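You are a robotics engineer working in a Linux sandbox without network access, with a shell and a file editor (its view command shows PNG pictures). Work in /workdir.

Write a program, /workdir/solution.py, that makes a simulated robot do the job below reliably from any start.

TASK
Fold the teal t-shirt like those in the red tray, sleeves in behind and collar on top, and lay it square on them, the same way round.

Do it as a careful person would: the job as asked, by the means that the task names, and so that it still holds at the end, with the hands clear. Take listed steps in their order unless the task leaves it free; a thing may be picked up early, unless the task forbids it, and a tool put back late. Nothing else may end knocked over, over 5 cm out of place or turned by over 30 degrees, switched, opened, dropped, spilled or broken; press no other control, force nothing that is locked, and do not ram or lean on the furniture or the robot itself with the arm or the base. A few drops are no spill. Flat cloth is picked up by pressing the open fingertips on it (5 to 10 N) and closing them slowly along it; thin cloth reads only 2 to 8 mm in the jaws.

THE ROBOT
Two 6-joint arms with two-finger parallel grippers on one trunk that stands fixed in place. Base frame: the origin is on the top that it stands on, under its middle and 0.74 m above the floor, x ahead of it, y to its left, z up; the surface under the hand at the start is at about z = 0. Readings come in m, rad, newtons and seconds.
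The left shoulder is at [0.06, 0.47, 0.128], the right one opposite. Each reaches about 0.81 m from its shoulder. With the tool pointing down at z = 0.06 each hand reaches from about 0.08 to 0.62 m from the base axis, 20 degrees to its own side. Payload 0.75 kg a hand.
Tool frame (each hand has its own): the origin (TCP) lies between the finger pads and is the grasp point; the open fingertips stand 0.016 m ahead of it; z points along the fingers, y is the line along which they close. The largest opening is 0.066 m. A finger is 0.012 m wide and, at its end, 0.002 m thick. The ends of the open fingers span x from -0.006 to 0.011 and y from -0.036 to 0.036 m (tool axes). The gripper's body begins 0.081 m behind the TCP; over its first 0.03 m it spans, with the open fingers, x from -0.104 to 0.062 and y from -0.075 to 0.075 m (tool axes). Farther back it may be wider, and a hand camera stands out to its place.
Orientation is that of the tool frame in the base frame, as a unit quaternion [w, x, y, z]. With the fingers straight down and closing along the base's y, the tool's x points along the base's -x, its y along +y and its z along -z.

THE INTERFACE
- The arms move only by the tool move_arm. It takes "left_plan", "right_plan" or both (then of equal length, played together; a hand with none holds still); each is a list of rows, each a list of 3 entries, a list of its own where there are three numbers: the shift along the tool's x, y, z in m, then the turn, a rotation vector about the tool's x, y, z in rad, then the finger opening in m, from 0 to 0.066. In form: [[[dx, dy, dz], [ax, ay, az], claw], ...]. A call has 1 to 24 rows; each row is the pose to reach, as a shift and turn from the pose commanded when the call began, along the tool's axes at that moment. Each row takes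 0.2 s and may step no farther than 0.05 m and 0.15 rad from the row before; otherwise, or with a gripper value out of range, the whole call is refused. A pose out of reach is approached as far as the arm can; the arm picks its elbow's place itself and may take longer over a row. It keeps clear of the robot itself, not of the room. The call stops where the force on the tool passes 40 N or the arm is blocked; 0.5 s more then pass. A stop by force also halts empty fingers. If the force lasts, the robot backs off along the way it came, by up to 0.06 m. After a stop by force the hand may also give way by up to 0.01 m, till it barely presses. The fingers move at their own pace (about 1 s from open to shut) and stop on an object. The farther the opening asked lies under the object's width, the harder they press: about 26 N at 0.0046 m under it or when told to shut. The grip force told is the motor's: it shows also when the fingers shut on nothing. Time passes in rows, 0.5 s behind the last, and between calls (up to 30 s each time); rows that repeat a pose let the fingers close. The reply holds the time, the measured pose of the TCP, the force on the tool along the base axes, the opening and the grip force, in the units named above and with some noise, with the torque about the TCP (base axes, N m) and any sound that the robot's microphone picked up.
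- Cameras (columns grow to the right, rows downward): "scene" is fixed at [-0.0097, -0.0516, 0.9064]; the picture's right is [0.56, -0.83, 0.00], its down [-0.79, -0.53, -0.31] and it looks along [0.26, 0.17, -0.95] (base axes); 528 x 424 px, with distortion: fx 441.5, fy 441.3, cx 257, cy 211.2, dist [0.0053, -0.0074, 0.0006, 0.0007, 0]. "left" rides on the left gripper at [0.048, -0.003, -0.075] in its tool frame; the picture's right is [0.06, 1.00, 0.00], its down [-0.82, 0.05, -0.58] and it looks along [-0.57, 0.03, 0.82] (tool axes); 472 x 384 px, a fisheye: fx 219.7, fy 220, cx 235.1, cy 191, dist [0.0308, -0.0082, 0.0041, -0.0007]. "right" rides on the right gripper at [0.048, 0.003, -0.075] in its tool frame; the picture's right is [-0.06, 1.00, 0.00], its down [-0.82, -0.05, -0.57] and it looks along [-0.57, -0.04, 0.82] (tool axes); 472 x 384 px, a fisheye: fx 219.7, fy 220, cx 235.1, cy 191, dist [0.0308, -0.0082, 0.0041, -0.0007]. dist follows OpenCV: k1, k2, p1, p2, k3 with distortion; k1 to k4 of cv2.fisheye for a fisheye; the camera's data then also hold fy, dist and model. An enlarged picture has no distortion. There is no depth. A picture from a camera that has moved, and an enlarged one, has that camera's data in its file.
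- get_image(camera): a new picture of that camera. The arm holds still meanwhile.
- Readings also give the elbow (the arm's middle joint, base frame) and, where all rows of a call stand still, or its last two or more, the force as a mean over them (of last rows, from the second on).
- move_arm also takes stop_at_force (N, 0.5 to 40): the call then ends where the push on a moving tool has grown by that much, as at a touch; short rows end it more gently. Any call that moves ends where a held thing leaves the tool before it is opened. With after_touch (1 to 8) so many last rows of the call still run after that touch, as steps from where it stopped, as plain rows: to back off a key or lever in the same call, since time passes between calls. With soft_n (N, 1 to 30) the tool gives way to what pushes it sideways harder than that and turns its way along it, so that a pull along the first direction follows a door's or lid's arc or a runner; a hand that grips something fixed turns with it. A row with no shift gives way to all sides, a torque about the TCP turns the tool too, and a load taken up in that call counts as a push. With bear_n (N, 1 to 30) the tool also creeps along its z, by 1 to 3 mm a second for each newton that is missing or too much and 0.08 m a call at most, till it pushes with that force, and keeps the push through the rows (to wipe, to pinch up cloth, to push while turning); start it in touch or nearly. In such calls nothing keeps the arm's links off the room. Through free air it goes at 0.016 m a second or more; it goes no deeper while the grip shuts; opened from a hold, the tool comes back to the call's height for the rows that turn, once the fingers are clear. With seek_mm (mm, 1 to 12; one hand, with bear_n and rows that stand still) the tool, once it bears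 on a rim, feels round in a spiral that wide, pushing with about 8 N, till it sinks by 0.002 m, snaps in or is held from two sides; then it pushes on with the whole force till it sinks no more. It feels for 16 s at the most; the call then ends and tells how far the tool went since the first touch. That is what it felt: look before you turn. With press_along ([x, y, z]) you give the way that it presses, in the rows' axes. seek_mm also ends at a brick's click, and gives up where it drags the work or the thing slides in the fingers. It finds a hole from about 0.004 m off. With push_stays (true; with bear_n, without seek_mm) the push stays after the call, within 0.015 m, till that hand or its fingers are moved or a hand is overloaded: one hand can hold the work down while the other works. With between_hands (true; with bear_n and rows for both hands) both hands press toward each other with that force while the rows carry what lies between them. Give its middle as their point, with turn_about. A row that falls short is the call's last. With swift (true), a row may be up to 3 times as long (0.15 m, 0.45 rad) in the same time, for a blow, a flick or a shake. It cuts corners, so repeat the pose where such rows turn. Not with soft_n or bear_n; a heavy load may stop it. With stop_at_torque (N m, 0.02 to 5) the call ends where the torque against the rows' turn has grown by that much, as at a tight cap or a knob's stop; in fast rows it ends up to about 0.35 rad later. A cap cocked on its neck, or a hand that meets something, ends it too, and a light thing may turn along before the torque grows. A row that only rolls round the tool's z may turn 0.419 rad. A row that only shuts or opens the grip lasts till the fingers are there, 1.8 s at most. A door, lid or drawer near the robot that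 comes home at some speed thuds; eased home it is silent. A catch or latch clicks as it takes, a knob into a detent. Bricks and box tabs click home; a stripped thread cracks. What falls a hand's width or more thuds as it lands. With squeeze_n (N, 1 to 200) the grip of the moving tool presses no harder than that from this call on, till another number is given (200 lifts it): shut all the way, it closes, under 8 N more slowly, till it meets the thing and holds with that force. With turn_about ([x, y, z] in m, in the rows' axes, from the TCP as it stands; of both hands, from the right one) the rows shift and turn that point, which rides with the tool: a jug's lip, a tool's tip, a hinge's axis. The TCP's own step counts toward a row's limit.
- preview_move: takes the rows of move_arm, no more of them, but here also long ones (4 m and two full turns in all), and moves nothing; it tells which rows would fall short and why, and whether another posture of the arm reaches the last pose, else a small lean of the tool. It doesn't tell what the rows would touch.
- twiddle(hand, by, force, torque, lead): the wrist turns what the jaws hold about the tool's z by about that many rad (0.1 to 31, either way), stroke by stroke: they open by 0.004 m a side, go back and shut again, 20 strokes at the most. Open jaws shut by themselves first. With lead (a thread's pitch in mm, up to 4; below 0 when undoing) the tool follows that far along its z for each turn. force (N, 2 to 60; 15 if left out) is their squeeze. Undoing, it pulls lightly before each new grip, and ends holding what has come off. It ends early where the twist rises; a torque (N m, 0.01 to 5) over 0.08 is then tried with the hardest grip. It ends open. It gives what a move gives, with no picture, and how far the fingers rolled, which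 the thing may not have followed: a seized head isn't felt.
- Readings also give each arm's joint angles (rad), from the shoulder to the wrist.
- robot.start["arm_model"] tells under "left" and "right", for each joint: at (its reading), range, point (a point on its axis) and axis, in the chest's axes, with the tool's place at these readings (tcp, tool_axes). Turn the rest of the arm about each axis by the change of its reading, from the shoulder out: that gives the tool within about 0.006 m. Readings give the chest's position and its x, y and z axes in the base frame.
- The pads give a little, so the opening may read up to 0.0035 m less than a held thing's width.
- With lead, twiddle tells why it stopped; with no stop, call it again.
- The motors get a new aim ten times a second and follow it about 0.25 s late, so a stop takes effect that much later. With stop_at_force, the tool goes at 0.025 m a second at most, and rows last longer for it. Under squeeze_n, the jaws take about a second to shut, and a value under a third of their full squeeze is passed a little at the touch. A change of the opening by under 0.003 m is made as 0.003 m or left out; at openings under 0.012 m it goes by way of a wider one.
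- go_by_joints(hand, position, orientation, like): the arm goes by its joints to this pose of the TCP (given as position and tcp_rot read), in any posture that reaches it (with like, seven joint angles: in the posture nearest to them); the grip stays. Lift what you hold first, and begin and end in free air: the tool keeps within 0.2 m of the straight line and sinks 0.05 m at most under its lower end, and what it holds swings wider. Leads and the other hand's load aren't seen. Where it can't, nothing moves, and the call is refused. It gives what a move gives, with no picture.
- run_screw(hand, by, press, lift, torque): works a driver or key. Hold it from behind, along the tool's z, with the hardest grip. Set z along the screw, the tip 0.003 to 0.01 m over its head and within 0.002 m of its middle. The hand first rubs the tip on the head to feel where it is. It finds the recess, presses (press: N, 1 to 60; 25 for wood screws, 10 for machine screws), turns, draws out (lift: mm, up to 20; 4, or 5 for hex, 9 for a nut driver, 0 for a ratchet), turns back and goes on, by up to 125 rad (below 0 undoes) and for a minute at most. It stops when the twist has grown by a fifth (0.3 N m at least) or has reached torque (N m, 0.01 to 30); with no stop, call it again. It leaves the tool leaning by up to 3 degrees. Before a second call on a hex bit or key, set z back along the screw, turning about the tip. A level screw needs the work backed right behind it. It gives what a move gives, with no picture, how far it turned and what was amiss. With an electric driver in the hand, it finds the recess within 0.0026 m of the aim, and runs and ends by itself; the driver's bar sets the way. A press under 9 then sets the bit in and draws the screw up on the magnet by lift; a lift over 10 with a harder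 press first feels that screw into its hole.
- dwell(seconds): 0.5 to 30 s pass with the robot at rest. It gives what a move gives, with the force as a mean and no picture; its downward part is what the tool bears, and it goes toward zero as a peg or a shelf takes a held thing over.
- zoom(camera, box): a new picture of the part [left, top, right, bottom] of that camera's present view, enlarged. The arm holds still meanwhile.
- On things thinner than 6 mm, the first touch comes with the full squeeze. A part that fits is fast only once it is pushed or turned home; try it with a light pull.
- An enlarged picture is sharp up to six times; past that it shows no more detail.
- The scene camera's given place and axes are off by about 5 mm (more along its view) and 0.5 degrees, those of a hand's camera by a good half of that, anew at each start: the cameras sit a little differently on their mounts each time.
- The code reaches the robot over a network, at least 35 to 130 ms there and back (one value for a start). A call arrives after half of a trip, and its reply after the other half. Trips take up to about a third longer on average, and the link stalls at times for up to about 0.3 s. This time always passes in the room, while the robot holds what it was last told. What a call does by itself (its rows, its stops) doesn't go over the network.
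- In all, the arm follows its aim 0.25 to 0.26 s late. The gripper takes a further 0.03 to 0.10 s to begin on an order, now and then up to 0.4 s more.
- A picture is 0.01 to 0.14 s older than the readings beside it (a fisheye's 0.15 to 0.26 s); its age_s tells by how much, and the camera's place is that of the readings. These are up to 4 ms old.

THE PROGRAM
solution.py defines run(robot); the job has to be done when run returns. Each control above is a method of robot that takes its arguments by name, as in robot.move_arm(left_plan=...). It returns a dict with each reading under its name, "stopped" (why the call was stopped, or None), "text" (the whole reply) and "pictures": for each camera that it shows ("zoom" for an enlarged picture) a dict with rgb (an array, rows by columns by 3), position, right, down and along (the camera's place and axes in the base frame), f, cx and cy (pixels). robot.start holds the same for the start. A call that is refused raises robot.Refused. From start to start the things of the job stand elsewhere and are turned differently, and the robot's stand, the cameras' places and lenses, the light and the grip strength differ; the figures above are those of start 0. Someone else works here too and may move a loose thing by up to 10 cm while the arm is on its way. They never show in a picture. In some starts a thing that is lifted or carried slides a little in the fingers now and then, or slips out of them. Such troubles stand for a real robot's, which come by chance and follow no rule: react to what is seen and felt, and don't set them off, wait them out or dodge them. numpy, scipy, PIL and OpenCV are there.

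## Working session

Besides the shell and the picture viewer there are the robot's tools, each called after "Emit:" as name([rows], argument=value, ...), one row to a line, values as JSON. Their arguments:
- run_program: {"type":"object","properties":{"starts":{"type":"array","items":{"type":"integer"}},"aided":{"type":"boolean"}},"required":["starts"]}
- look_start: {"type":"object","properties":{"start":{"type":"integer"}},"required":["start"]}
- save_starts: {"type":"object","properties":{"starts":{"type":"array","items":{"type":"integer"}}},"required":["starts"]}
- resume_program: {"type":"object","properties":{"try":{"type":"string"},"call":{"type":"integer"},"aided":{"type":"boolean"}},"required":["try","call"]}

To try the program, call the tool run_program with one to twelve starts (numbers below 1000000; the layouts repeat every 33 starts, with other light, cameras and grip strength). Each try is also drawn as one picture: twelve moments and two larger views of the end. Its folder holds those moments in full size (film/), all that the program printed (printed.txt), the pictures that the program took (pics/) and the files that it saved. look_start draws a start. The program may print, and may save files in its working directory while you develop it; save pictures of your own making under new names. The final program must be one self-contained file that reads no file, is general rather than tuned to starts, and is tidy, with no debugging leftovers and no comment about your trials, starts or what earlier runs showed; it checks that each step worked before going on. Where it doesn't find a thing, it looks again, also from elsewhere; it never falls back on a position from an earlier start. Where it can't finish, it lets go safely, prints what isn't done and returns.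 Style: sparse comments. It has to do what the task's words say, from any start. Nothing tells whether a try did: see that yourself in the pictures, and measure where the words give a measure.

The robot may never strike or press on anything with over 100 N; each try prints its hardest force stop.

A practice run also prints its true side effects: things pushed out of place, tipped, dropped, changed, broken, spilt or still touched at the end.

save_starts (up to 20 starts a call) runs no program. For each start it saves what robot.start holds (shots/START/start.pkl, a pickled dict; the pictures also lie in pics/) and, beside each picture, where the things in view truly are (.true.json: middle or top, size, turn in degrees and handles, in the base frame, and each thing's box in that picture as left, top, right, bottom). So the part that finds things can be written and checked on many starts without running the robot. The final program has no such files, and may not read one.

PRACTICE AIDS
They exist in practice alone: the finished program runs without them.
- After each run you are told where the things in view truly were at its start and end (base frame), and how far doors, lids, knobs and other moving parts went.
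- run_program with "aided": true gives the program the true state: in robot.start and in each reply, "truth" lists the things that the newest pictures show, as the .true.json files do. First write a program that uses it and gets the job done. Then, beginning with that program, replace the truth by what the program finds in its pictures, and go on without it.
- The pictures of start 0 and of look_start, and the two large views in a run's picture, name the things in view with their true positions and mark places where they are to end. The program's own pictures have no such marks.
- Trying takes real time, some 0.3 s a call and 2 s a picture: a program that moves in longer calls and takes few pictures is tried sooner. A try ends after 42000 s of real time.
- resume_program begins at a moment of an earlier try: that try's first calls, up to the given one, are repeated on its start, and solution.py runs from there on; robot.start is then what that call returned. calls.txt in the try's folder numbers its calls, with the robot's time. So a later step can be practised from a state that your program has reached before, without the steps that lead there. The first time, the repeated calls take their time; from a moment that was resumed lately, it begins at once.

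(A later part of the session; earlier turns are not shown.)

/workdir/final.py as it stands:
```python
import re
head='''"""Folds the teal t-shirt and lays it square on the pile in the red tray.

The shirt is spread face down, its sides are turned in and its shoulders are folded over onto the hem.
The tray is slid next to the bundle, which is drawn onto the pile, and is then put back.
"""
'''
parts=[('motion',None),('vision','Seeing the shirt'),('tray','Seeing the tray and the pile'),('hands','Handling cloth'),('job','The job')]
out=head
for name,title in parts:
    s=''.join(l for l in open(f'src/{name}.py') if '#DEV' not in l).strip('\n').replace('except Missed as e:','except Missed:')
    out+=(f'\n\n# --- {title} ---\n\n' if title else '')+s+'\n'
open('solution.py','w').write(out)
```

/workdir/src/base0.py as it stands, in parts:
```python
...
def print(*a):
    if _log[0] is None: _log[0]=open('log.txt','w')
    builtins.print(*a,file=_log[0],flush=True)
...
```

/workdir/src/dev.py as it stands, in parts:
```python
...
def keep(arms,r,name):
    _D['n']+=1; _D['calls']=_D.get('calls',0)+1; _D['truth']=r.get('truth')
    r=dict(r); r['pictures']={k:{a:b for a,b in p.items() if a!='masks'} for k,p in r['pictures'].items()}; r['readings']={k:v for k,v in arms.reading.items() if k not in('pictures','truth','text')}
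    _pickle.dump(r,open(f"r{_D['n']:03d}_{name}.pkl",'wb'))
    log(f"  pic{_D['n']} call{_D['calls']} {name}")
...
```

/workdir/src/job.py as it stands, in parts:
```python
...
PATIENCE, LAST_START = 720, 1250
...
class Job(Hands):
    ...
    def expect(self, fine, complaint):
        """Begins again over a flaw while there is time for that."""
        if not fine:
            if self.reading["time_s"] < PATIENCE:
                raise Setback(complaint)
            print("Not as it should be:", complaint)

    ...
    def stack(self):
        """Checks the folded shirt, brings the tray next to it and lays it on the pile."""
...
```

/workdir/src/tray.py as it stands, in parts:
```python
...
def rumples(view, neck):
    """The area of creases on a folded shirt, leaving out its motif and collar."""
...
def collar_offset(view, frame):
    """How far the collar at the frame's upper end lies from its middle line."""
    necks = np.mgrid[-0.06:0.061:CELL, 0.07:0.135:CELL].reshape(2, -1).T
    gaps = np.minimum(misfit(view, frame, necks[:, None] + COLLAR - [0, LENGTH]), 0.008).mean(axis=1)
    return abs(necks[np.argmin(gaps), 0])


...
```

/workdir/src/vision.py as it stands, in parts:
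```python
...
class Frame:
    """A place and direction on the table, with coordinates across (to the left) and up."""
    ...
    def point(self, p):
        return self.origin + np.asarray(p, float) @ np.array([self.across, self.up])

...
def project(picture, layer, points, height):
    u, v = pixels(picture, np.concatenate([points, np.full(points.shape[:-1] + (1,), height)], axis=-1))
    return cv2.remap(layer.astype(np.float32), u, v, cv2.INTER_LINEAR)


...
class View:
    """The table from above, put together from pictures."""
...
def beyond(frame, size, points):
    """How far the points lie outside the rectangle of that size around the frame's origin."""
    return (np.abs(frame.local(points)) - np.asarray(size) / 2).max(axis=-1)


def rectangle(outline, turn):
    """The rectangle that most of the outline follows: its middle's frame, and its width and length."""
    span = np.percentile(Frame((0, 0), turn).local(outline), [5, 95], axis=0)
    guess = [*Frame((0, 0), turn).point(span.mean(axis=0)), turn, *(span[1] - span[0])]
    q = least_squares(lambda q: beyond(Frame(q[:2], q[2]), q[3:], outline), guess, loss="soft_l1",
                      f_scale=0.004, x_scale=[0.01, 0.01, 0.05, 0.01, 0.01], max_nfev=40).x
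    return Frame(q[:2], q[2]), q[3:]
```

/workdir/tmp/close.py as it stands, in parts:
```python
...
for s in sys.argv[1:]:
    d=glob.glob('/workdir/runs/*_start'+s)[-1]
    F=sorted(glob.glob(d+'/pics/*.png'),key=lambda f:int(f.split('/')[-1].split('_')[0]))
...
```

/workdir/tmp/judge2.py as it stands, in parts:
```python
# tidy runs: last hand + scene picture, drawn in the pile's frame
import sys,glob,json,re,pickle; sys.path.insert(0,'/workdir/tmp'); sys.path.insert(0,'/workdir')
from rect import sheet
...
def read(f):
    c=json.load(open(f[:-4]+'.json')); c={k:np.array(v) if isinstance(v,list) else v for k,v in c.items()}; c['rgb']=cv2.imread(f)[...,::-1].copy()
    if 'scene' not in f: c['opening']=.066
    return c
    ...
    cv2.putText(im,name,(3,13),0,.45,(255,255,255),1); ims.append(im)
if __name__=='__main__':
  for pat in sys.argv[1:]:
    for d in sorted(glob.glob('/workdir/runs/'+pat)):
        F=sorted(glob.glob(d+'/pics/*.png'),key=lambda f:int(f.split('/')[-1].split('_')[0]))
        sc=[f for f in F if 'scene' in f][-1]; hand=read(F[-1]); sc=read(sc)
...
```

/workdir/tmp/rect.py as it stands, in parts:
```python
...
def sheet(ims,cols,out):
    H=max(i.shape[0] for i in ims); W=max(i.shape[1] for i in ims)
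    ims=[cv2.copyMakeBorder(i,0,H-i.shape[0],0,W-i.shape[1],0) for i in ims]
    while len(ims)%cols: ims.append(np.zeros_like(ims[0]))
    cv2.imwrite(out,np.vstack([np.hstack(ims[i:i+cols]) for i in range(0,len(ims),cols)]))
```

```bash
cd /workdir && sed -n 936,972p solution.py; grep -n "def rumples" -A16 solution.py; grep -n "def misplacement" -A18 solution.py; cat tmp/mt.py; ls runs/029_start562/pics | tr '\n' ' '; echo; tail -60 runs/029_start562/calls.txt | cut -c1-140
```

```text
                if self.move({hand: [pose(i / 6, 0.006) for i in range(7)]}, 0.025, **care):
                    self.tray = goal
                break
            # A finger that has landed on top of the rim draws the hand its way.
            spot[1] += np.clip((self.place(hand) - landed)[:2] @ tray.up, -0.007, 0.007)
            self.move({hand: [pose(0, 0.045)]})
            self.grip([hand], 0.028)
        self.release([hand], 0.018)
        return self.tray is goal

    def slide_tray(self, goal, slack):
        """Slides the tray to goal; it is turned clear of the arm's foot, its collar end going round the far way."""
        choice = near = 0
        for _ in range(14):
            turn = wrap(goal.turn + self.side * np.pi / 2) - wrap(self.tray.turn + self.side * np.pi / 2)
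            off = max(np.linalg.norm(goal.origin - self.tray.origin), abs(turn) / 7)
            if off < slack * (1 + 0.2 * min(near, 2)):
                return
            near += off < 1.6 * slack
            wide = abs(turn) > (0.25 if near_foot(goal) and self.tray.up[0] > 0 else 0.7)
            limit = 0.3 if near_foot(self.tray) and wide else 1.15
            done = self.stroke(np.array([0.36, self.side * 0.26]) if wide else goal.origin,
                               np.clip(turn + np.clip(turn / 2, -0.09, 0.09), -limit, limit), choice)
            choice = 0 if done else 1 - choice
            self.find_tray()
        raise Setback("the tray could not be slid into place")

    def make_room(self):
        if (self.side * self.tray.point(TRAY * CORNERS)[:, 1]).min() < 0.165 or self.tray.up[0] > -0.7:
            self.slide_tray(Frame((np.clip(self.tray.origin[0], 0.34, 0.38), self.side * 0.35), np.pi), 0.035)

    def put_tray_back(self):
        if self.home is not None:
            away = unit(cleared(self.home).origin - self.home.origin)
            self.slide_tray(Frame(self.home.origin + 0.014 * away, self.home.turn), 0.022)
            self.inspect(0.032)

572:def rumples(view, neck):
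573-    """The area of creases on a folded shirt, leaving out its motif and collar."""
574-    picture = view.pictures[0]
575-    light, teal = lightness(picture, GRID, view.height), signs(picture, GRID, view.height)
576-    motif = (light > np.median(light[view.shape & (teal > 0)]) + 0.2) & (view.depth > 0.03)
577-    panel = (view.depth > 0.016) & ~grown(motif | (teal == 0), 13) & (np.linalg.norm(GRID - neck, axis=-1) > 0.075)
578-    return np.sum(ndimage.gaussian_gradient_magnitude(light, 1.0)[panel] > 0.04) * CELL ** 2
579-
580-
581-def collar_offset(view, frame):
582-    """How far the collar at the frame's upper end lies from its middle line."""
583-    necks = np.mgrid[-0.06:0.061:CELL, 0.07:0.135:CELL].reshape(2, -1).T
584-    gaps = np.minimum(misfit(view, frame, necks[:, None] + COLLAR - [0, LENGTH]), 0.008).mean(axis=1)
585-    return abs(necks[np.argmin(gaps), 0])
586-
587-
588-def misplacement(picture, tray, seat):
588:def misplacement(picture, tray, seat):
589-    """The most that a corner, a flap or the collar of the teal shirt is out of place, or that the pile is left bare."""
590-    view, pile = View(picture, ON_PILE), seated(seat, tray)
591-    if view.area < 0.02:
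592-        return np.inf
593-    shirt, size = rectangle(view.outline, pile.turn)
594-    corners = np.abs(pile.local(shirt.point(size * CORNERS)) - PILE * CORNERS).max()
595-    flaps = beyond(shirt, size, np.r_[view.outline, GRID[pile_shape(picture, tray)]]).max()
596-    return max(corners, flaps + 0.006, collar_offset(view, pile) - 0.01)
597-
598-
599-# --- Handling cloth ---
600-
601-SIDE = {"left": 1, "right": -1}
602-PARK = {"left": (0.25, 0.48, 0.2), "right": (0.25, -0.52, 0.2)}
603-LOOKOUTS = np.array([[0.34, 0.3], [0.25, -0.25], [0.36, 0.0], [0.42, -0.3], [0.2, 0.15]])
604-
605-
606-class Setback(Exception):
import sys,cv2,numpy as np,glob,os
out=sys.argv[1]; cols=int(sys.argv[2]); W=int(sys.argv[3]); fs=sys.argv[4:]
H=int(W*0.81); ims=[]
for f in fs:
    im=cv2.imread(f); s=min(W/im.shape[1],H/im.shape[0]); im=cv2.resize(im,None,fx=s,fy=s,interpolation=cv2.INTER_AREA if s<1 else cv2.INTER_CUBIC)
    c=np.zeros((H,W,3),np.uint8); c[:im.shape[0],:im.shape[1]]=im[:H,:W]
    t=f.split('/')[1][:14]+' '+os.path.basename(f)[:-4] if f.startswith('runs') else os.path.basename(f)
    cv2.putText(c,t,(3,13),0,0.45,(0,0,0),3); cv2.putText(c,t,(3,13),0,0.45,(255,255,255),1); ims.append(c)
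while len(ims)%cols: ims.append(np.zeros_like(ims[0]))
cv2.imwrite(out,np.vstack([np.hstack(ims[i:i+cols]) for i in range(0,len(ims),cols)]))
000_left.json 000_left.png 000_right.json 000_right.png 000_scene.json 000_scene.png 004_scene.json 004_scene.png 006_left.json 006_left.png 008_left.json 008_left.png 011_left.json 011_left.png 022_scene.json 022_scene.png 024_left.json 024_left.png 027_scene.json 027_scene.png 029_left.json 029_left.png 030_right.json 030_right.png 053_scene.json 053_scene.png 055_left.json 055_left.png 056_right.json 056_right.png 070_scene.json 070_scene.png 072_left.json 072_left.png 085_right.json 085_right.png 095_scene.json 095_scene.png 097_left.json 097_left.png 109_right.json 109_right.png 119_scene.json 119_scene.png 121_left.json 121_left.png 122_right.json 122_right.png 134_scene.json 134_scene.png 142_scene.json 142_scene.png 143_scene.json 143_scene.png 145_left.json 145_left.png 147_left.json 147_left.png 149_left.json 149_left.png 160_scene.json 160_scene.png 162_left.json 162_left.png 164_left.json 164_left.png 166_left.json 166_left.png 176_scene.json 176_scene.png 178_left.json 178_left.png 181_scene.json 181_scene.png 183_left.json 183_left.png 184_right.json 184_right.png 191_scene.json 191_scene.png 193_scene.json 193_scene.png 200_scene.json 200_scene.png 202_left.json 202_left.png 204_left.json 204_left.png 206_left.json 206_left.png 216_scene.json 216_scene.png 218_left.json 218_left.png 
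133 195.7 s move_arm
134 196.5 s go_by_joints
135 196.6 s get_image
136 198.8 s move_arm
137 198.9 s get_image
138 201.5 s move_arm
139 201.6 s get_image
140 202.7 s move_arm
141 202.8 s get_image
142 204.2 s move_arm
143 205.0 s move_arm
144 210.3 s move_arm
145 211.3 s move_arm
146 212.3 s move_arm
147 213.4 s move_arm
148 216.6 s move_arm
149 217.5 s go_by_joints
150 217.6 s get_image
151 219.7 s move_arm
152 219.8 s get_image
153 222.8 s move_arm
154 223.6 s go_by_joints
155 223.7 s get_image
156 226.8 s move_arm
157 226.9 s get_image
158 227.1 s get_image
159 228.5 s move_arm
160 229.3 s move_arm
161 231.8 s move_arm
162 235.7 s move_arm
163 238.1 s move_arm
164 238.2 s get_image
165 239.6 s move_arm
166 239.7 s get_image
167 240.6 s move_arm
168 241.8 s move_arm
169 243.0 s move_arm
170 248.2 s move_arm
171 249.0 s go_by_joints
172 249.8 s go_by_joints
173 249.9 s get_image
174 251.9 s move_arm
175 252.0 s get_image
176 254.8 s move_arm
177 254.9 s get_image
178 256.1 s move_arm
179 256.2 s get_image
180 257.5 s move_arm
181 258.3 s move_arm
182 263.9 s move_arm
183 265.1 s move_arm
184 266.1 s move_arm
185 267.2 s move_arm
186 270.5 s move_arm
187 271.3 s go_by_joints
188 271.4 s get_image
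189 273.4 s move_arm
190 273.5 s get_image
191 276.5 s move_arm
192 277.3 s go_by_joints
```

```bash
cd /workdir && cat > tmp/stages.py <<'EOF'
# per run: flat, hem turned in, strip, lifted, bundle, steering views, on pile; all seen from above
import sys,glob; sys.path.insert(0,'/workdir/tmp'); sys.path.insert(0,'/workdir')
from judge2 import *
def num(f): return int(f.split('/')[-1].split('_')[0])
def top(c,centre,h,name,half=(.24,.17),r=.0016):
    x=np.arange(half[0],-half[0],-r); y=np.arange(half[1],-half[1],-r)
    P=np.stack(np.meshgrid(x,y,indexing='ij'),-1)+centre
    im=np.dstack([project(c,c['rgb'][...,k],P,h) for k in (2,1,0)]).astype(np.float32)
    im=np.clip(im*110/max(np.median(im[im.shape[0]//2-20:im.shape[0]//2+20,im.shape[1]//2-20:im.shape[1]//2+20,1]),30)*1.3,0,255).astype(np.uint8).copy()
    cv2.putText(im,name,(3,13),0,.42,(255,255,255),1); return im
if __name__=='__main__':
  rows=[]
  for s in sys.argv[1:]:
    d=glob.glob('/workdir/runs/*_start'+s)[-1]
    F=sorted(glob.glob(d+'/pics/*.png'),key=num); S=[f for f in F if 'scene' in f]
    V=[]
    for f in S:
        c=read(f); v=View(c,.008)
        V.append((f,c,v))
    print(s,' '.join('%d:%.3f'%(num(f),v.area) for f,c,v in V))
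EOF
python3 tmp/stages.py 561 562 570 586 573 566 591 593 587 581 576 564
```

```text
561 0:0.029 4:0.029 22:0.029 40:0.029 58:0.029 76:0.029 94:0.029 99:0.029 123:0.093 139:0.139 154:0.081 174:0.092 190:0.134 212:0.096 232:0.070 239:0.082 246:0.042 247:0.042 252:0.042 253:0.042 268:0.061 285:0.089 301:0.069 318:0.108 332:0.126 345:0.127 362:0.101 376:0.135 389:0.076 406:0.098 419:0.129 439:0.093 459:0.072 466:0.078 473:0.040 474:0.040 489:0.040 494:0.040 502:0.044 504:0.045 511:0.046 526:0.034 541:0.032 556:0.028 571:0.030
562 0:0.028 4:0.028 22:0.028 27:0.028 53:0.095 70:0.140 95:0.104 119:0.077 134:0.082 142:0.044 143:0.044 160:0.044 176:0.044 181:0.044 191:0.046 193:0.048 200:0.050 216:0.045
570 0:0.028 4:0.028 9:0.028 34:0.094 55:0.139 78:0.101 102:0.075 110:0.084 118:0.044 119:0.044 136:0.044 141:0.044 151:0.045 153:0.046 161:0.050 177:0.050
586 0:0.028 4:0.028 22:0.028 27:0.028 51:0.096 68:0.135 92:0.101 116:0.075 125:0.081 133:0.042 134:0.042 151:0.042 156:0.042 166:0.045 168:0.045 175:0.047 191:0.048
573 0:0.019 4:0.028 22:0.028 27:0.028 53:0.093 74:0.131 105:0.102 134:0.077 145:0.081 153:0.045 154:0.045 170:0.045 175:0.045 184:0.045 186:0.048 193:0.052 209:0.053
566 0:0.028 4:0.028 21:0.028 26:0.028 51:0.095 68:0.138 92:0.103 116:0.074 125:0.074 133:0.041 134:0.041 151:0.041 156:0.041 165:0.022 167:0.023 174:0.025 190:0.018
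591 0:0.028 4:0.028 22:0.028 27:0.028 51:0.097 67:0.136 90:0.101 113:0.076 126:0.081 134:0.045 135:0.045 152:0.045 157:0.045 166:0.045 168:0.049 175:0.050 191:0.036
593 0:0.028 4:0.028 22:0.028 27:0.028 52:0.097 68:0.138 91:0.100 114:0.075 123:0.083 131:0.042 132:0.042 149:0.042 154:0.042 164:0.046 166:0.047 173:0.049 189:0.049
587 0:0.029 4:0.029 14:0.029 38:0.029 62:0.029 68:0.029 94:0.095 111:0.136 140:0.104 163:0.074 172:0.089 179:0.041 180:0.041 196:0.041 201:0.041 211:0.047 213:0.048 220:0.049 241:0.046
581 0:0.028 4:0.028 22:0.028 27:0.028 50:0.094 66:0.135 92:0.096 115:0.072 124:0.080 132:0.039 133:0.039 150:0.039 155:0.039 165:0.044 167:0.044 174:0.046 190:0.024
576 0:0.030 4:0.030 22:0.029 40:0.029 58:0.029 76:0.029 82:0.029 106:0.094 122:0.145 138:0.073 158:0.099 172:0.138 193:0.096 214:0.078 221:0.081 228:0.043 229:0.043 245:0.043 250:0.043 258:0.044 260:0.045 267:0.048 282:0.048 297:0.048 312:0.047 328:0.047
564 0:0.024 4:0.028 22:0.028 27:0.028 51:0.096 67:0.137 90:0.097 114:0.077 123:0.087 131:0.044 132:0.044 149:0.044 154:0.044 168:0.047 170:0.048 177:0.049 182:0.049 187:0.049 188:0.049 189:0.049 212:0.041 217:0.041 234:0.092 249:0.085 266:0.094 280:0.137 300:0.099 320:0.074 332:0.081 339:0.041 340:0.041 355:0.041 360:0.041 368:0.047 370:0.049 377:0.050 392:0.048
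```

```bash
cd /workdir && cat > tmp/stages2.py <<'EOF'
import sys,glob; sys.path.insert(0,'/workdir/tmp'); sys.path.insert(0,'/workdir')
from stages import *
T={'561':(419,439,459,466,473,494,502,504,511),'562':(70,95,119,134,142,181,191,193,200),'570':(55,78,102,110,118,141,151,153,161),
'586':(68,92,116,125,133,156,166,168,175),'573':(74,105,134,145,153,175,184,186,193),'566':(68,92,116,125,133,156,165,167,174),
'591':(67,90,113,126,134,157,166,168,175),'593':(68,91,114,123,131,154,164,166,173),'587':(111,140,163,172,179,201,211,213,220),'581':(66,92,115,124,132,155,165,167,174),
'576':(172,193,214,221,228,250,258,260,267),'564':(280,300,320,332,339,360,368,370,377),'564a':(67,90,114,123,131,154,168,170,177),'561a':(190,212,232,239,246,246,246,246,246)}
rows=[]
for s in sys.argv[1:]:
    d='/workdir/runs/029_start'+s[:3]; row=[]
    for i,n in enumerate(T[s]):
        if i in (5,7): continue
        c=read(d+'/pics/%03d_scene.png'%n); h=.006 if i<4 else .012 if i<6 else .062
        v=View(c,h); m=v.cloth.mean(axis=0)
        row.append(top(c,m,h,'%s %d'%(s,n),half=(.25,.25 if i<2 else .14),r=.0016))
    rows.append(np.hstack(row))
cv2.imwrite('/workdir/tmp/v.png',np.vstack(rows)); print(np.vstack(rows).shape)
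EOF
python3 tmp/stages2.py 561 562 570 586
```

```text
(1252, 1501, 3)
```

View /workdir/tmp/v.png

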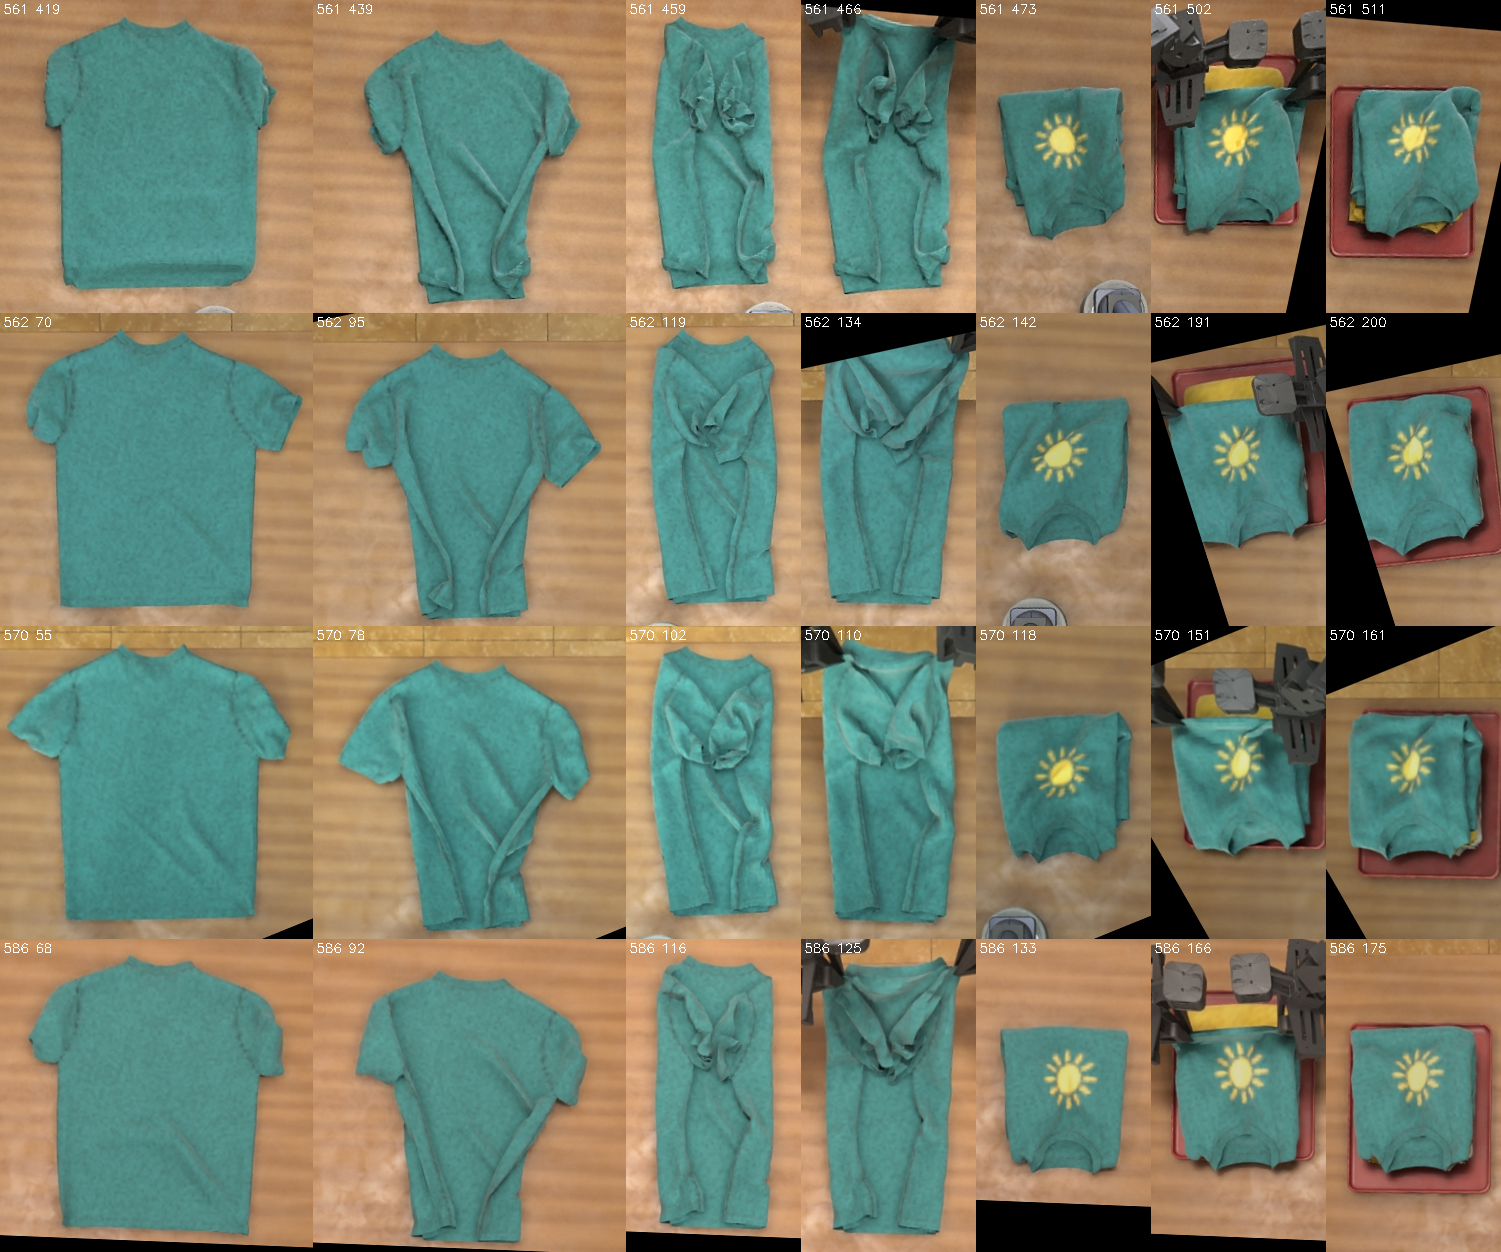

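```bash
cd /workdir && ls runs | grep -E '^02[6-9]' | tr '\n' ' '; echo; for d in runs/02[6-9]_*; do echo -n "$(basename $d):$(ls $d/pics 2>/dev/null | wc -l) "; done; echo; for s in 561 576 586 587 562 564 566 570 573 581 591 593; do echo -n "$s $(tail -1 runs/029_start$s/calls.txt) | "; done; echo; ls -la --time-style=full-iso runs/029_start*/film.png | awk '{print $7,$9}'; ls -la --time-style=full-iso old/src029/solution.py solution.py; sed -n 560,571p solution.py; grep -n "def lightness" -A10 solution.py
```

```text
026_start462 026_start463 026_start465 026_start467 026_start469 026_start470 026_start472 026_start475 026_start477 026_start478 026_start482 026_start490 027_start495 027_start497 027_start499 027_start501 027_start502 027_start504 027_start507 027_start510 027_start512 027_start514 027_start519 027_start526 028_start528 028_start535 028_start539 028_start542 028_start546 028_start549 028_start550 028_start551 028_start553 028_start554 028_start555 028_start557 029_start561 029_start562 029_start564 029_start566 029_start570 029_start573 029_start576 029_start581 029_start586 029_start587 029_start591 029_start593 
026_start462:166 026_start463:238 026_start465:104 026_start467:146 026_start469:312 026_start470:102 026_start472:108 026_start475:150 026_start477:162 026_start478:98 026_start482:98 026_start490:106 027_start495:280 027_start497:108 027_start499:94 027_start501:88 027_start502:160 027_start504:102 027_start507:166 027_start510:160 027_start512:86 027_start514:216 027_start519:118 027_start526:104 028_start528:150 028_start535:160 028_start539:100 028_start542:92 028_start546:228 028_start549:86 028_start550:96 028_start551:94 028_start553:372 028_start554:276 028_start555:94 028_start557:86 029_start561:254 029_start562:94 029_start564:178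 029_start566:86 029_start570:78 029_start573:94 029_start576:152 029_start581:88 029_start586:86 029_start587:104 029_start591:86 029_start593:86 
561 539 830.7 s go_by_joints | 576 301 439.1 s go_by_joints | 586 171 222.7 s go_by_joints | 587 216 307.5 s go_by_joints | 562 192 277.3 s go_by_joints | 564 364 515.5 s go_by_joints | 566 171 223.7 s go_by_joints | 570 157 216.7 s go_by_joints | 573 184 267.5 s go_by_joints | 581 169 230.4 s go_by_joints | 591 169 249.2 s go_by_joints | 593 168 241.2 s go_by_joints | 
00:00:00.000000000 runs/029_start561/film.png
00:00:00.000000000 runs/029_start562/film.png
00:00:00.000000000 runs/029_start564/film.png
00:00:00.000000000 runs/029_start566/film.png
00:00:00.000000000 runs/029_start570/film.png
00:00:00.000000000 runs/029_start573/film.png
00:00:00.000000000 runs/029_start576/film.png
00:00:00.000000000 runs/029_start581/film.png
00:00:00.000000000 runs/029_start586/film.png
00:00:00.000000000 runs/029_start587/film.png
00:00:00.000000000 runs/029_start591/film.png
00:00:00.000000000 runs/029_start593/film.png
-rw-r--r-- 1 agent agent 60542 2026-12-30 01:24:11.668315661 +0000 old/src029/solution.py
-rw-r--r-- 1 agent agent 60542 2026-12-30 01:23:04.848479155 +0000 solution.py
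    """How clearly a front neckline shows at the frame's upper end."""
    points, dark = creases(picture, frame, height)
    turns = np.linspace(-1.15, 1.15, 21)
    best = 0.0
    for across in np.arange(-0.024, 0.025, 0.002):
        for up in np.arange(0.07, 0.115, 0.002):
            arc = np.c_[across + 0.056 * np.sin(turns), up - 0.058 * np.cos(turns)]
            line = ndimage.map_coordinates(dark, ((arc - points[0, 0]) / CELL).T, order=1)
            best = max(best, np.mean(np.sort(line)[:15]))
    return best


547:def lightness(picture, points, height):
548-    return project(picture, np.log(picture["rgb"].sum(axis=-1) + 12.0), points, height)
549-
550-
551-def creases(picture, frame, height, reach=0.13):
552-    """Points in the frame, and how much darker each is than its surroundings."""
553-    steps = np.arange(-reach, reach, CELL)
554-    points = np.stack(np.meshgrid(steps, steps, indexing="ij"), axis=-1)
555-    light = cv2.GaussianBlur(lightness(picture, frame.point(points), height), (0, 0), 0.8)
556-    return points, cv2.morphologyEx(light, cv2.MORPH_BLACKHAT, cv2.getStructuringElement(cv2.MORPH_ELLIPSE, (9, 9)))
557-
```

```bash
cd /workdir && cat > tmp/bundles.py <<'EOF'
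# every bundle seen on the table in these runs, with the program's measures
import sys,glob; sys.path.insert(0,'/workdir/tmp'); sys.path.insert(0,'/workdir')
from stages import *
ims=[]; keep=[]
for pat in sys.argv[1:]:
  for d in sorted(glob.glob('/workdir/runs/'+pat)):
    S=sorted(glob.glob(d+'/pics/*scene.png'),key=num); prev=0
    for f in S:
        c=read(f); v=View(c,.012)
        if prev>.06 and .033<v.area<.052 and len(v.cut)<8:
            b,size=rectangle(v.outline,0); st=beyond(b,size,v.outline)
            r=rumples(v,b.point((0,-size[1]/2))); col=collar_offset(v,Frame(b.origin,b.turn+np.pi))
            name='%s/%d'%(d[-3:],num(f))
            print(name,'size',(1000*size).round(),'stray %.0f %.1f'%(1000*st.max(),1000*st.std()),'rumples %.1f'%(1e4*r),'collar %.0f'%(1000*col))
            ims.append(top(c,b.origin,.012,'%s r%.1f c%.0f'%(name,1e4*r,1000*col),half=(.14,.125),r=.0012)); keep.append((name,c))
        prev=v.area
pickle.dump(keep,open('/workdir/tmp/bundles.pkl','wb'))
sheet(ims,7,'/workdir/tmp/v.png')
EOF
python3 tmp/bundles.py '029_*' '028_*' '027_*'
```

```text
561/246 size [186. 224.] stray 14 6.3 rumples 15.6 collar 12
561/473 size [184. 218.] stray 15 6.5 rumples 5.8 collar 4
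562/142 size [195. 220.] stray 16 4.5 rumples 4.8 collar 2
564/131 size [202. 213.] stray 15 4.1 rumples 0.0 collar 8
564/339 size [188. 216.] stray 11 4.3 rumples 2.5 collar 0
566/133 size [191. 210.] stray 12 3.2 rumples 0.2 collar 8
570/118 size [203. 217.] stray 13 6.1 rumples 14.6 collar 2
573/153 size [194. 230.] stray 15 4.8 rumples 0.0 collar 6
576/228 size [189. 221.] stray 11 4.4 rumples 1.4 collar 4
581/132 size [184. 213.] stray 17 7.2 rumples 7.6 collar 14
586/133 size [185. 220.] stray 8 4.0 rumples 0.1 collar 2
587/179 size [182. 221.] stray 11 4.8 rumples 1.6 collar 10
591/134 size [190. 231.] stray 10 3.7 rumples 0.0 collar 4
593/131 size [190. 214.] stray 16 5.8 rumples 0.0 collar 8
528/197 size [200. 217.] stray 18 6.7 rumples 4.3 collar 24
535/230 size [179. 218.] stray 14 4.5 rumples 0.3 collar 12
539/147 size [186. 222.] stray 17 5.8 rumples 1.4 collar 30
542/121 size [174. 215.] stray 10 4.4 rumples 0.8 collar 18
549/117 size [189. 217.] stray 10 4.8 rumples 2.2 collar 2
550/141 size [190. 214.] stray 14 6.1 rumples 3.9 collar 2
551/126 size [187. 214.] stray 11 5.1 rumples 0.2 collar 2
554/139 size [191. 211.] stray 23 8.2 rumples 4.2 collar 18
554/423 size [182. 222.] stray 21 7.5 rumples 9.2 collar 6
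554/495 size [352. 142.] stray 52 22.7 rumples 41.9 collar 54
554/614 size [187. 221.] stray 13 7.4 rumples 5.8 collar 8
555/140 size [185. 229.] stray 12 3.9 rumples 2.9 collar 2
557/119 size [195. 226.] stray 19 6.9 rumples 6.8 collar 20
495/347 size [201. 224.] stray 12 6.5 rumples 15.7 collar 6
497/152 size [196. 217.] stray 11 4.8 rumples 1.0 collar 12
499/131 size [172. 226.] stray 13 5.9 rumples 2.8 collar 2
501/118 size [182. 214.] stray 11 4.7 rumples 2.6 collar 6
502/230 size [179. 218.] stray 11 5.5 rumples 1.8 collar 4
504/114 size [193. 222.] stray 16 6.5 rumples 1.2 collar 10
507/166 size [200. 224.] stray 12 5.5 rumples 0.5 collar 2
510/227 size [204. 214.] stray 9 5.5 rumples 11.0 collar 8
512/115 size [189. 227.] stray 12 5.8 rumples 2.0 collar 10
514/192 size [210. 220.] stray 7 4.8 rumples 2.0 collar 12
519/195 size [196. 213.] stray 11 3.9 rumples 0.1 collar 8
526/174 size [207. 227.] stray 8 4.0 rumples 0.0 collar 12
```

View /workdir/tmp/v.png

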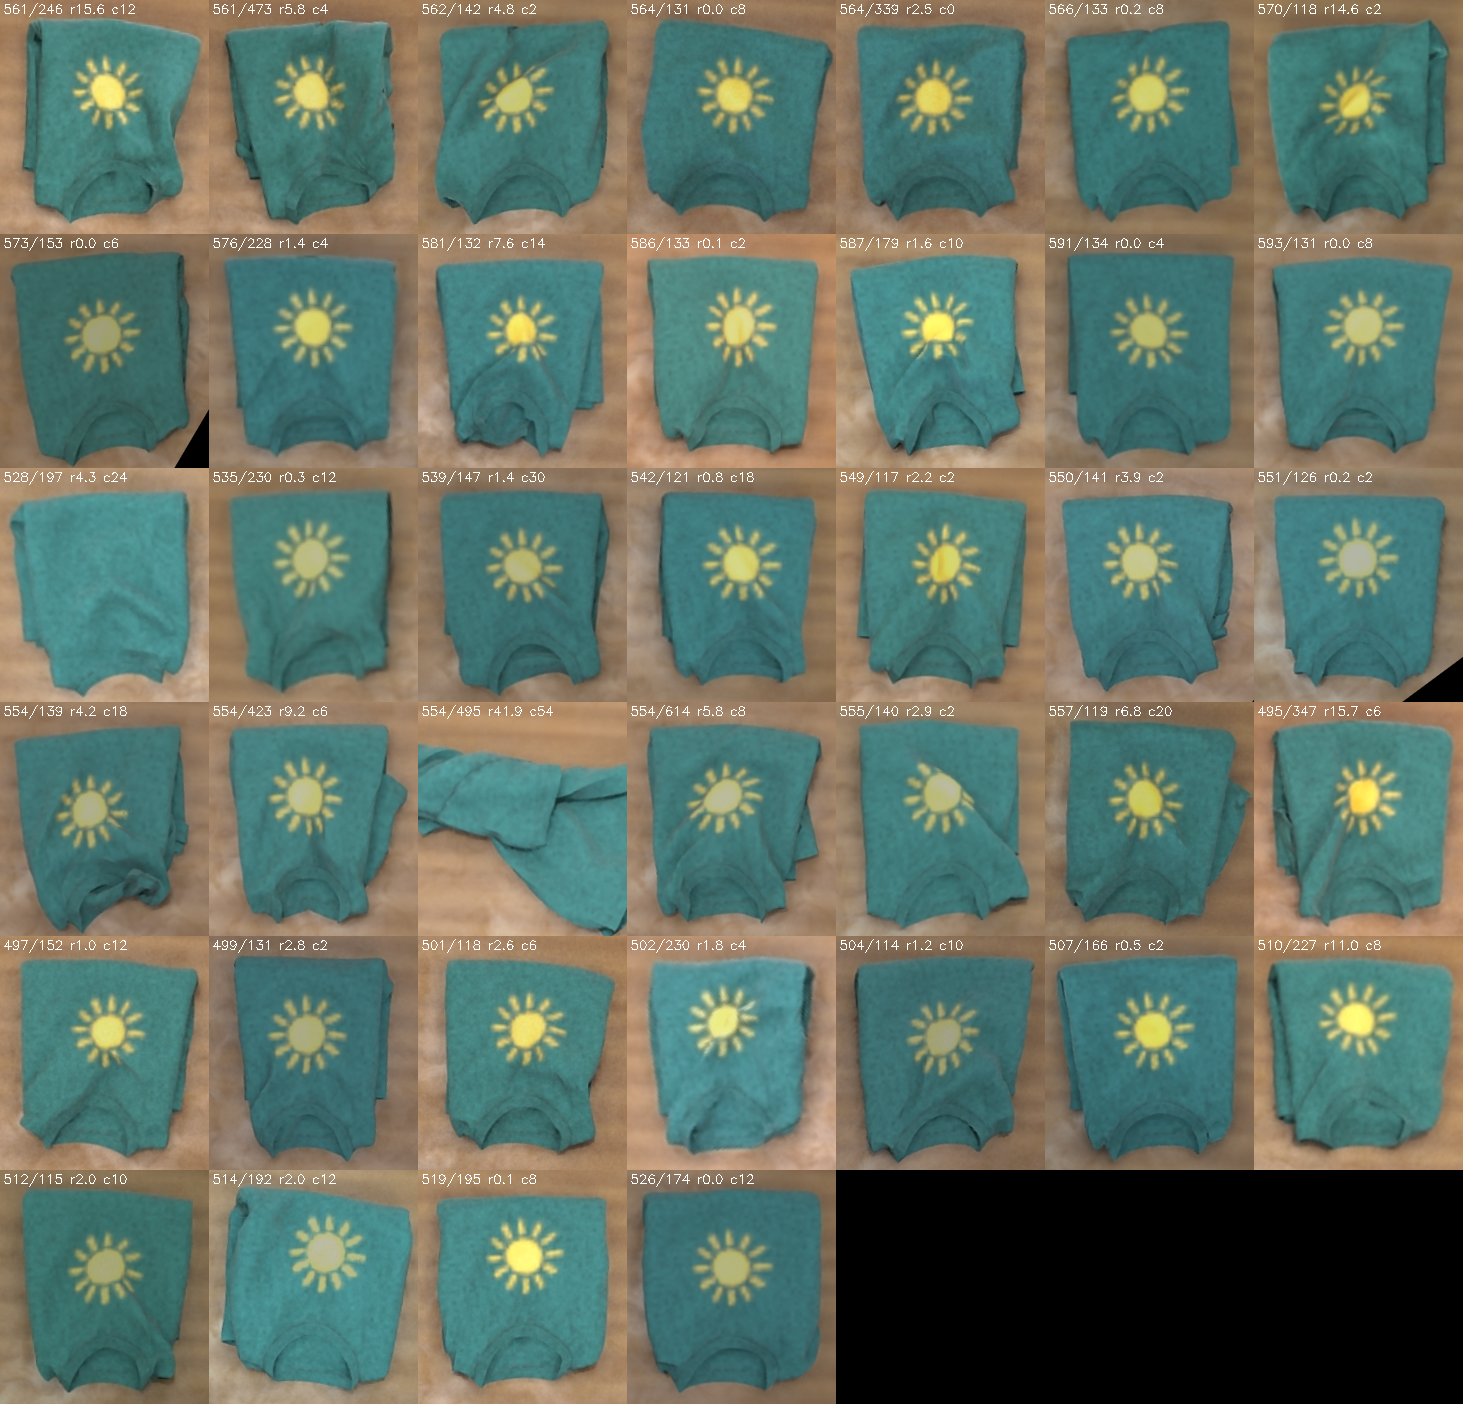

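```bash
cd /workdir; grep -v -E "s (move_arm|get_image|go_by_joints)$" runs/029_start587/calls.txt | head; sed -n 1,70p runs/029_start587/calls.txt | awk '{printf "%s:%s:%s ", $1,$2,substr($4,1,2)}'; echo; ls runs/029_start587/pics | grep png | head -24 | tr '\n' ' '; grep -n "def move" -A42 solution.py; grep -n "PATIENCE\|rumples(" src/*.py
```

```text
1:2.2:mo 2:3.1:go 3:4.0:go 4:4.2:ge 5:5.9:mo 6:6.1:ge 7:8.6:mo 8:8.8:ge 9:9.9:mo 10:10.1:ge 11:12.6:mo 12:13.4:go 13:13.6:ge 14:15.4:mo 15:15.6:ge 16:18.2:mo 17:18.4:ge 18:19.6:mo 19:19.7:ge 20:21.3:mo 21:22.2:mo 22:23.5:mo 23:24.3:mo 24:25.6:mo 25:26.8:mo 26:27.6:mo 27:28.9:mo 28:34.2:mo 29:35.3:mo 30:36.3:mo 31:37.7:mo 32:39.3:go 33:39.5:ge 34:41.2:mo 35:41.4:ge 36:44.3:mo 37:44.4:ge 38:45.5:mo 39:45.7:ge 40:47.0:mo 41:47.9:mo 42:49.1:mo 43:50.0:mo 44:51.2:mo 45:52.5:mo 46:53.3:mo 47:54.6:mo 48:58.6:mo 49:59.6:mo 50:60.7:mo 51:64.0:mo 52:64.8:go 53:65.0:ge 54:66.8:mo 55:66.9:ge 56:69.1:mo 57:70.0:go 58:70.2:ge 59:74.0:mo 60:74.2:ge 61:74.4:ge 62:76.3:mo 63:77.2:mo 64:80.6:mo 65:85.0:mo 66:85.9:mo 67:86.8:mo 68:87.6:mo 69:88.7:mo 70:89.8:mo 
000_left.png 000_right.png 000_scene.png 004_scene.png 006_left.png 008_left.png 011_left.png 014_scene.png 016_left.png 018_left.png 021_left.png 038_scene.png 040_left.png 042_left.png 045_left.png 062_scene.png 064_left.png 068_scene.png 070_left.png 071_right.png 094_scene.png 096_left.png 097_right.png 111_scene.png 184:    def move(self, ways, step=0.047, **options):
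185-        return self.play(self.route(ways, step), **options)
186-
187-    def grip(self, hands, claw, squeeze=15):
188-        return self.play({hand: [(self.aim[hand], self.rot[hand], claw)] for hand in hands}, squeeze_n=squeeze)
189-
190-
191-# --- Seeing the shirt ---
192-
193-CELL = 0.002
194-GRID_START = np.array([-0.1, -0.64])
195-GRID = GRID_START + CELL * np.stack(np.meshgrid(np.arange(440), np.arange(640), indexing="ij"), axis=-1)
196-
197-# Half of the shirt's outline from the hem's middle to the neck: across, then up.
198-PATTERN = np.array([[0, 0], [0.158, 0], [0.159, 0.255], [0.204, 0.252], [0.245, 0.336],
199-                    [0.128, 0.397], [0.06, 0.424], [0.05, 0.436], [0.025, 0.427], [0, 0.425]])
200-HALF, LENGTH = PATTERN[1, 0], PATTERN[-1, 1]
201-CORNERS = np.array([[1, 1], [1, -1], [-1, -1], [-1, 1]]) / 2
202-
203-
204-class Frame:
205-    """A place and direction on the table, with coordinates across (to the left) and up."""
206-
207-    def __init__(self, origin, turn):
208-        self.origin, self.turn = np.asarray(origin, float), turn
209-        self.up, self.across = along(turn), along(turn + np.pi / 2)
210-
211-    def point(self, p):
212-        return self.origin + np.asarray(p, float) @ np.array([self.across, self.up])
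213-
214-    def local(self, p):
215-        return (np.asarray(p, float) - self.origin) @ np.array([self.across, self.up]).T
216-
217-
218-def pixels(picture, points):
219-    d = points - picture["position"]
220-    x, y, z = d @ picture["right"], d @ picture["down"], d @ picture["along"]
221-    k = picture.get("dist")
222-    if picture.get("model") == "fisheye":
223-        r = np.hypot(x, y) + 1e-9
224-        t = np.arctan2(r, z)
225-        scale = np.where(t < 1.1, t * np.polyval([*k[3::-1], 1], t * t) / r, 1e3)
226-    else:
--
389:    def moved(q):
390-        return Frame(guess.point(q[:2]), guess.turn + q[2])
391-
392-    def misses(q):
393-        return np.r_[sample(old.depth, frame.point(moved(q).local(points))), q * [0.5, 0.5, 0.05]]
394-
395-    q = np.zeros(3)
396-    for scale in (0.008, 0.003):
397-        q = least_squares(misses, q, loss="cauchy", f_scale=scale, x_scale=[0.01, 0.01, 0.1], max_nfev=20).x
398-    return moved(q), np.sum(np.abs(misses(q)[:-3]) < 0.004) / len(old.outline)
399-
400-
401-def find_hem(view):
402-    """The shirt's frame from its hem and sides, and the share of them that the outline shows."""
403-    contour = max(cv2.findContours(view.shape.astype(np.uint8), cv2.RETR_EXTERNAL, cv2.CHAIN_APPROX_NONE)[0], key=len)
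404-    corners = GRID_START + CELL * cv2.approxPolyDP(cv2.convexHull(contour), 0.006 / CELL, True)[:, 0, ::-1]
405-    middle = view.cloth.mean(axis=0)
406-    guesses = []
407-    for a in corners:
408-        for b in corners:
409-            frame = Frame((a + b) / 2, angle(b - a) - np.pi / 2)
410-            if abs(np.linalg.norm(b - a) - 2 * HALF) < 0.06 and frame.local(middle)[1] > 0:
411-                guesses.append((np.minimum(misfit(view, frame, HEM_PART), 0.03).mean(), frame))
412-    best = None, 0.0
413-    for _, frame in sorted(guesses, key=lambda guess: guess[0])[:4]:
414-        frame = fit(view, frame, HEM_PART)
415-        share = np.mean(np.exp(-(misfit(view, frame, HEM_PART) / 0.012) ** 2))
416-        if share > best[1]:
417-            best = frame, share
418-    return best
419-
420-
421-def bottom_edge(view, frame):
422-    """A frame on the edge that hung lowest before the cloth was laid along the frame, if it may be a wavy hem."""
423-    left, right = (view.outline[np.argmax(frame.local(view.outline) @ [side, -1])] for side in (1, -1))
424-    edge, width = Frame((left + right) / 2, angle(left - right) - np.pi / 2), np.linalg.norm(left - right)
425-    straight = np.abs(sample(view.depth, np.linspace(left, right, 30))).max() < 0.026
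426-    sides = sample(view.depth, edge.point([(side * width / 2, up) for side in (1, -1) for up in (0.04, 0.08, 0.12)]))
427-    square = np.abs(sides - 0.012).max() < 0.033 and edge.up @ frame.up > 0.95
428-    return edge if straight and square and 0.21 < width < 0.34 else None
429-
430-
431-def find_ends(view):
src/job.py:9:PATIENCE, LAST_START = 720, 1250
src/job.py:84:            if self.reading["time_s"] < PATIENCE:
src/job.py:411:        seen(self, view, 'folded', 'bundle', bundle.origin, np.degrees(bundle.turn).round(1), size, stray.max().round(3), stray.min().round(3), stray.std().round(4), 'rumples', round(1e6 * rumples(view, bundle.point((0, -size[1] / 2)))))  #DEV
src/job.py:414:        self.expect(rumples(view, bundle.point((0, -size[1] / 2))) < 0.0015, "the folded shirt is not smooth")
src/tray.py:108:def rumples(view, neck):
src/tray.py:132:    log('  INSPECT', pile.local(shirt.origin), np.degrees(wrap(shirt.turn - pile.turn)).round(1), size, 'off', corners.round(3), 'out', beyond(shirt, size, view.outline).max().round(3), 'flaps', flaps.round(3), 'rumples', round(1e6 * rumples(view, shirt.point((0, size[1] / 2)))))  #DEV
```

View /workdir/runs/029_start587/film.png

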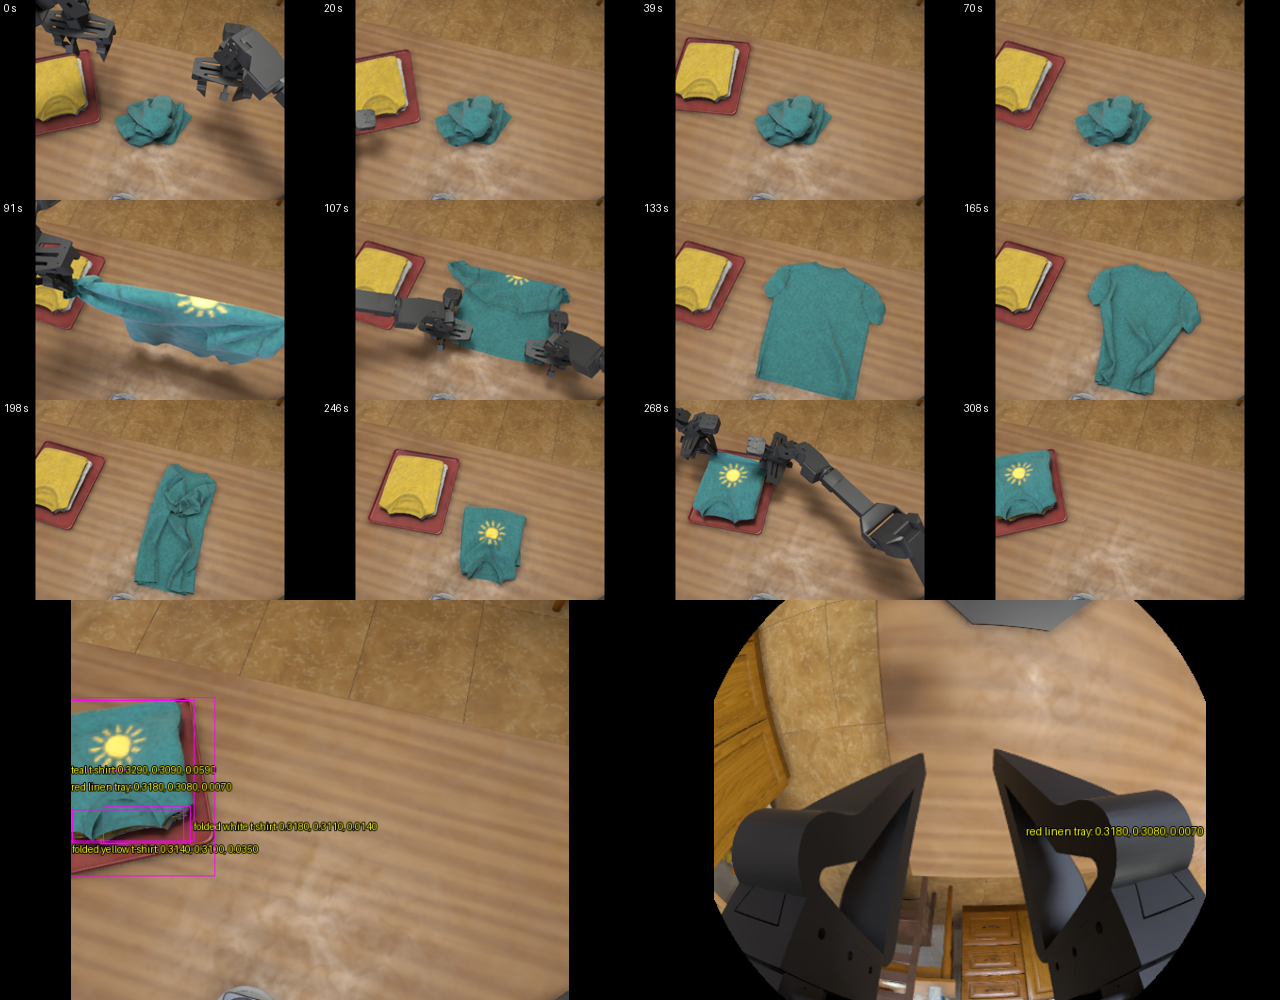

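```bash
cd /workdir && python3 - <<'EOF'
p='src/job.py'; s=open(p).read()
old='''        self.expect(rumples(view, bundle.point((0, -size[1] / 2))) < 0.0015, "the folded shirt is not smooth")
'''
new='''        allowed = np.interp(self.reading["time_s"], (PATIENCE / 2, PATIENCE), (0.0004, 0.0012))
        self.expect(rumples(view, bundle.point((0, -size[1] / 2))) < allowed, "the folded shirt is not smooth")
'''
assert s.count(old)==1; open(p,'w').write(s.replace(old,new))
EOF
python3 final.py; diff old/src029/solution.py solution.py; timeout 400 python3 tmp/fake.py 0 1 7 2>&1 | tail -12
mkdir -p old/src030 && cp src/*.py solution.py old/src030/
```

```text
1179c1179,1180
<         self.expect(rumples(view, bundle.point((0, -size[1] / 2))) < 0.0015, "the folded shirt is not smooth")
---
>         allowed = np.interp(self.reading["time_s"], (PATIENCE / 2, PATIENCE), (0.0004, 0.0012))
>         self.expect(rumples(view, bundle.point((0, -size[1] / 2))) < allowed, "the folded shirt is not smooth")
0 ok 427 short: [] 0 roll (np.float64(2.71), 'right', [0.18, 0.18, 0.38], 149) bend (np.float64(0.32), 'left', [0.17, 0.17, 0.04], 290)
1 ok 228 short: [] 0 roll (np.float64(1.41), 'left', [0.14, -0.05, 0.06], 81) bend (np.float64(0.34), 'right', [0.17, -0.17, 0.04], 152)
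7 ok 428 short: [] 0 roll (np.float64(2.69), 'right', [0.18, 0.17, 0.38], 150) bend (np.float64(0.32), 'left', [0.17, 0.17, 0.04], 289)
```

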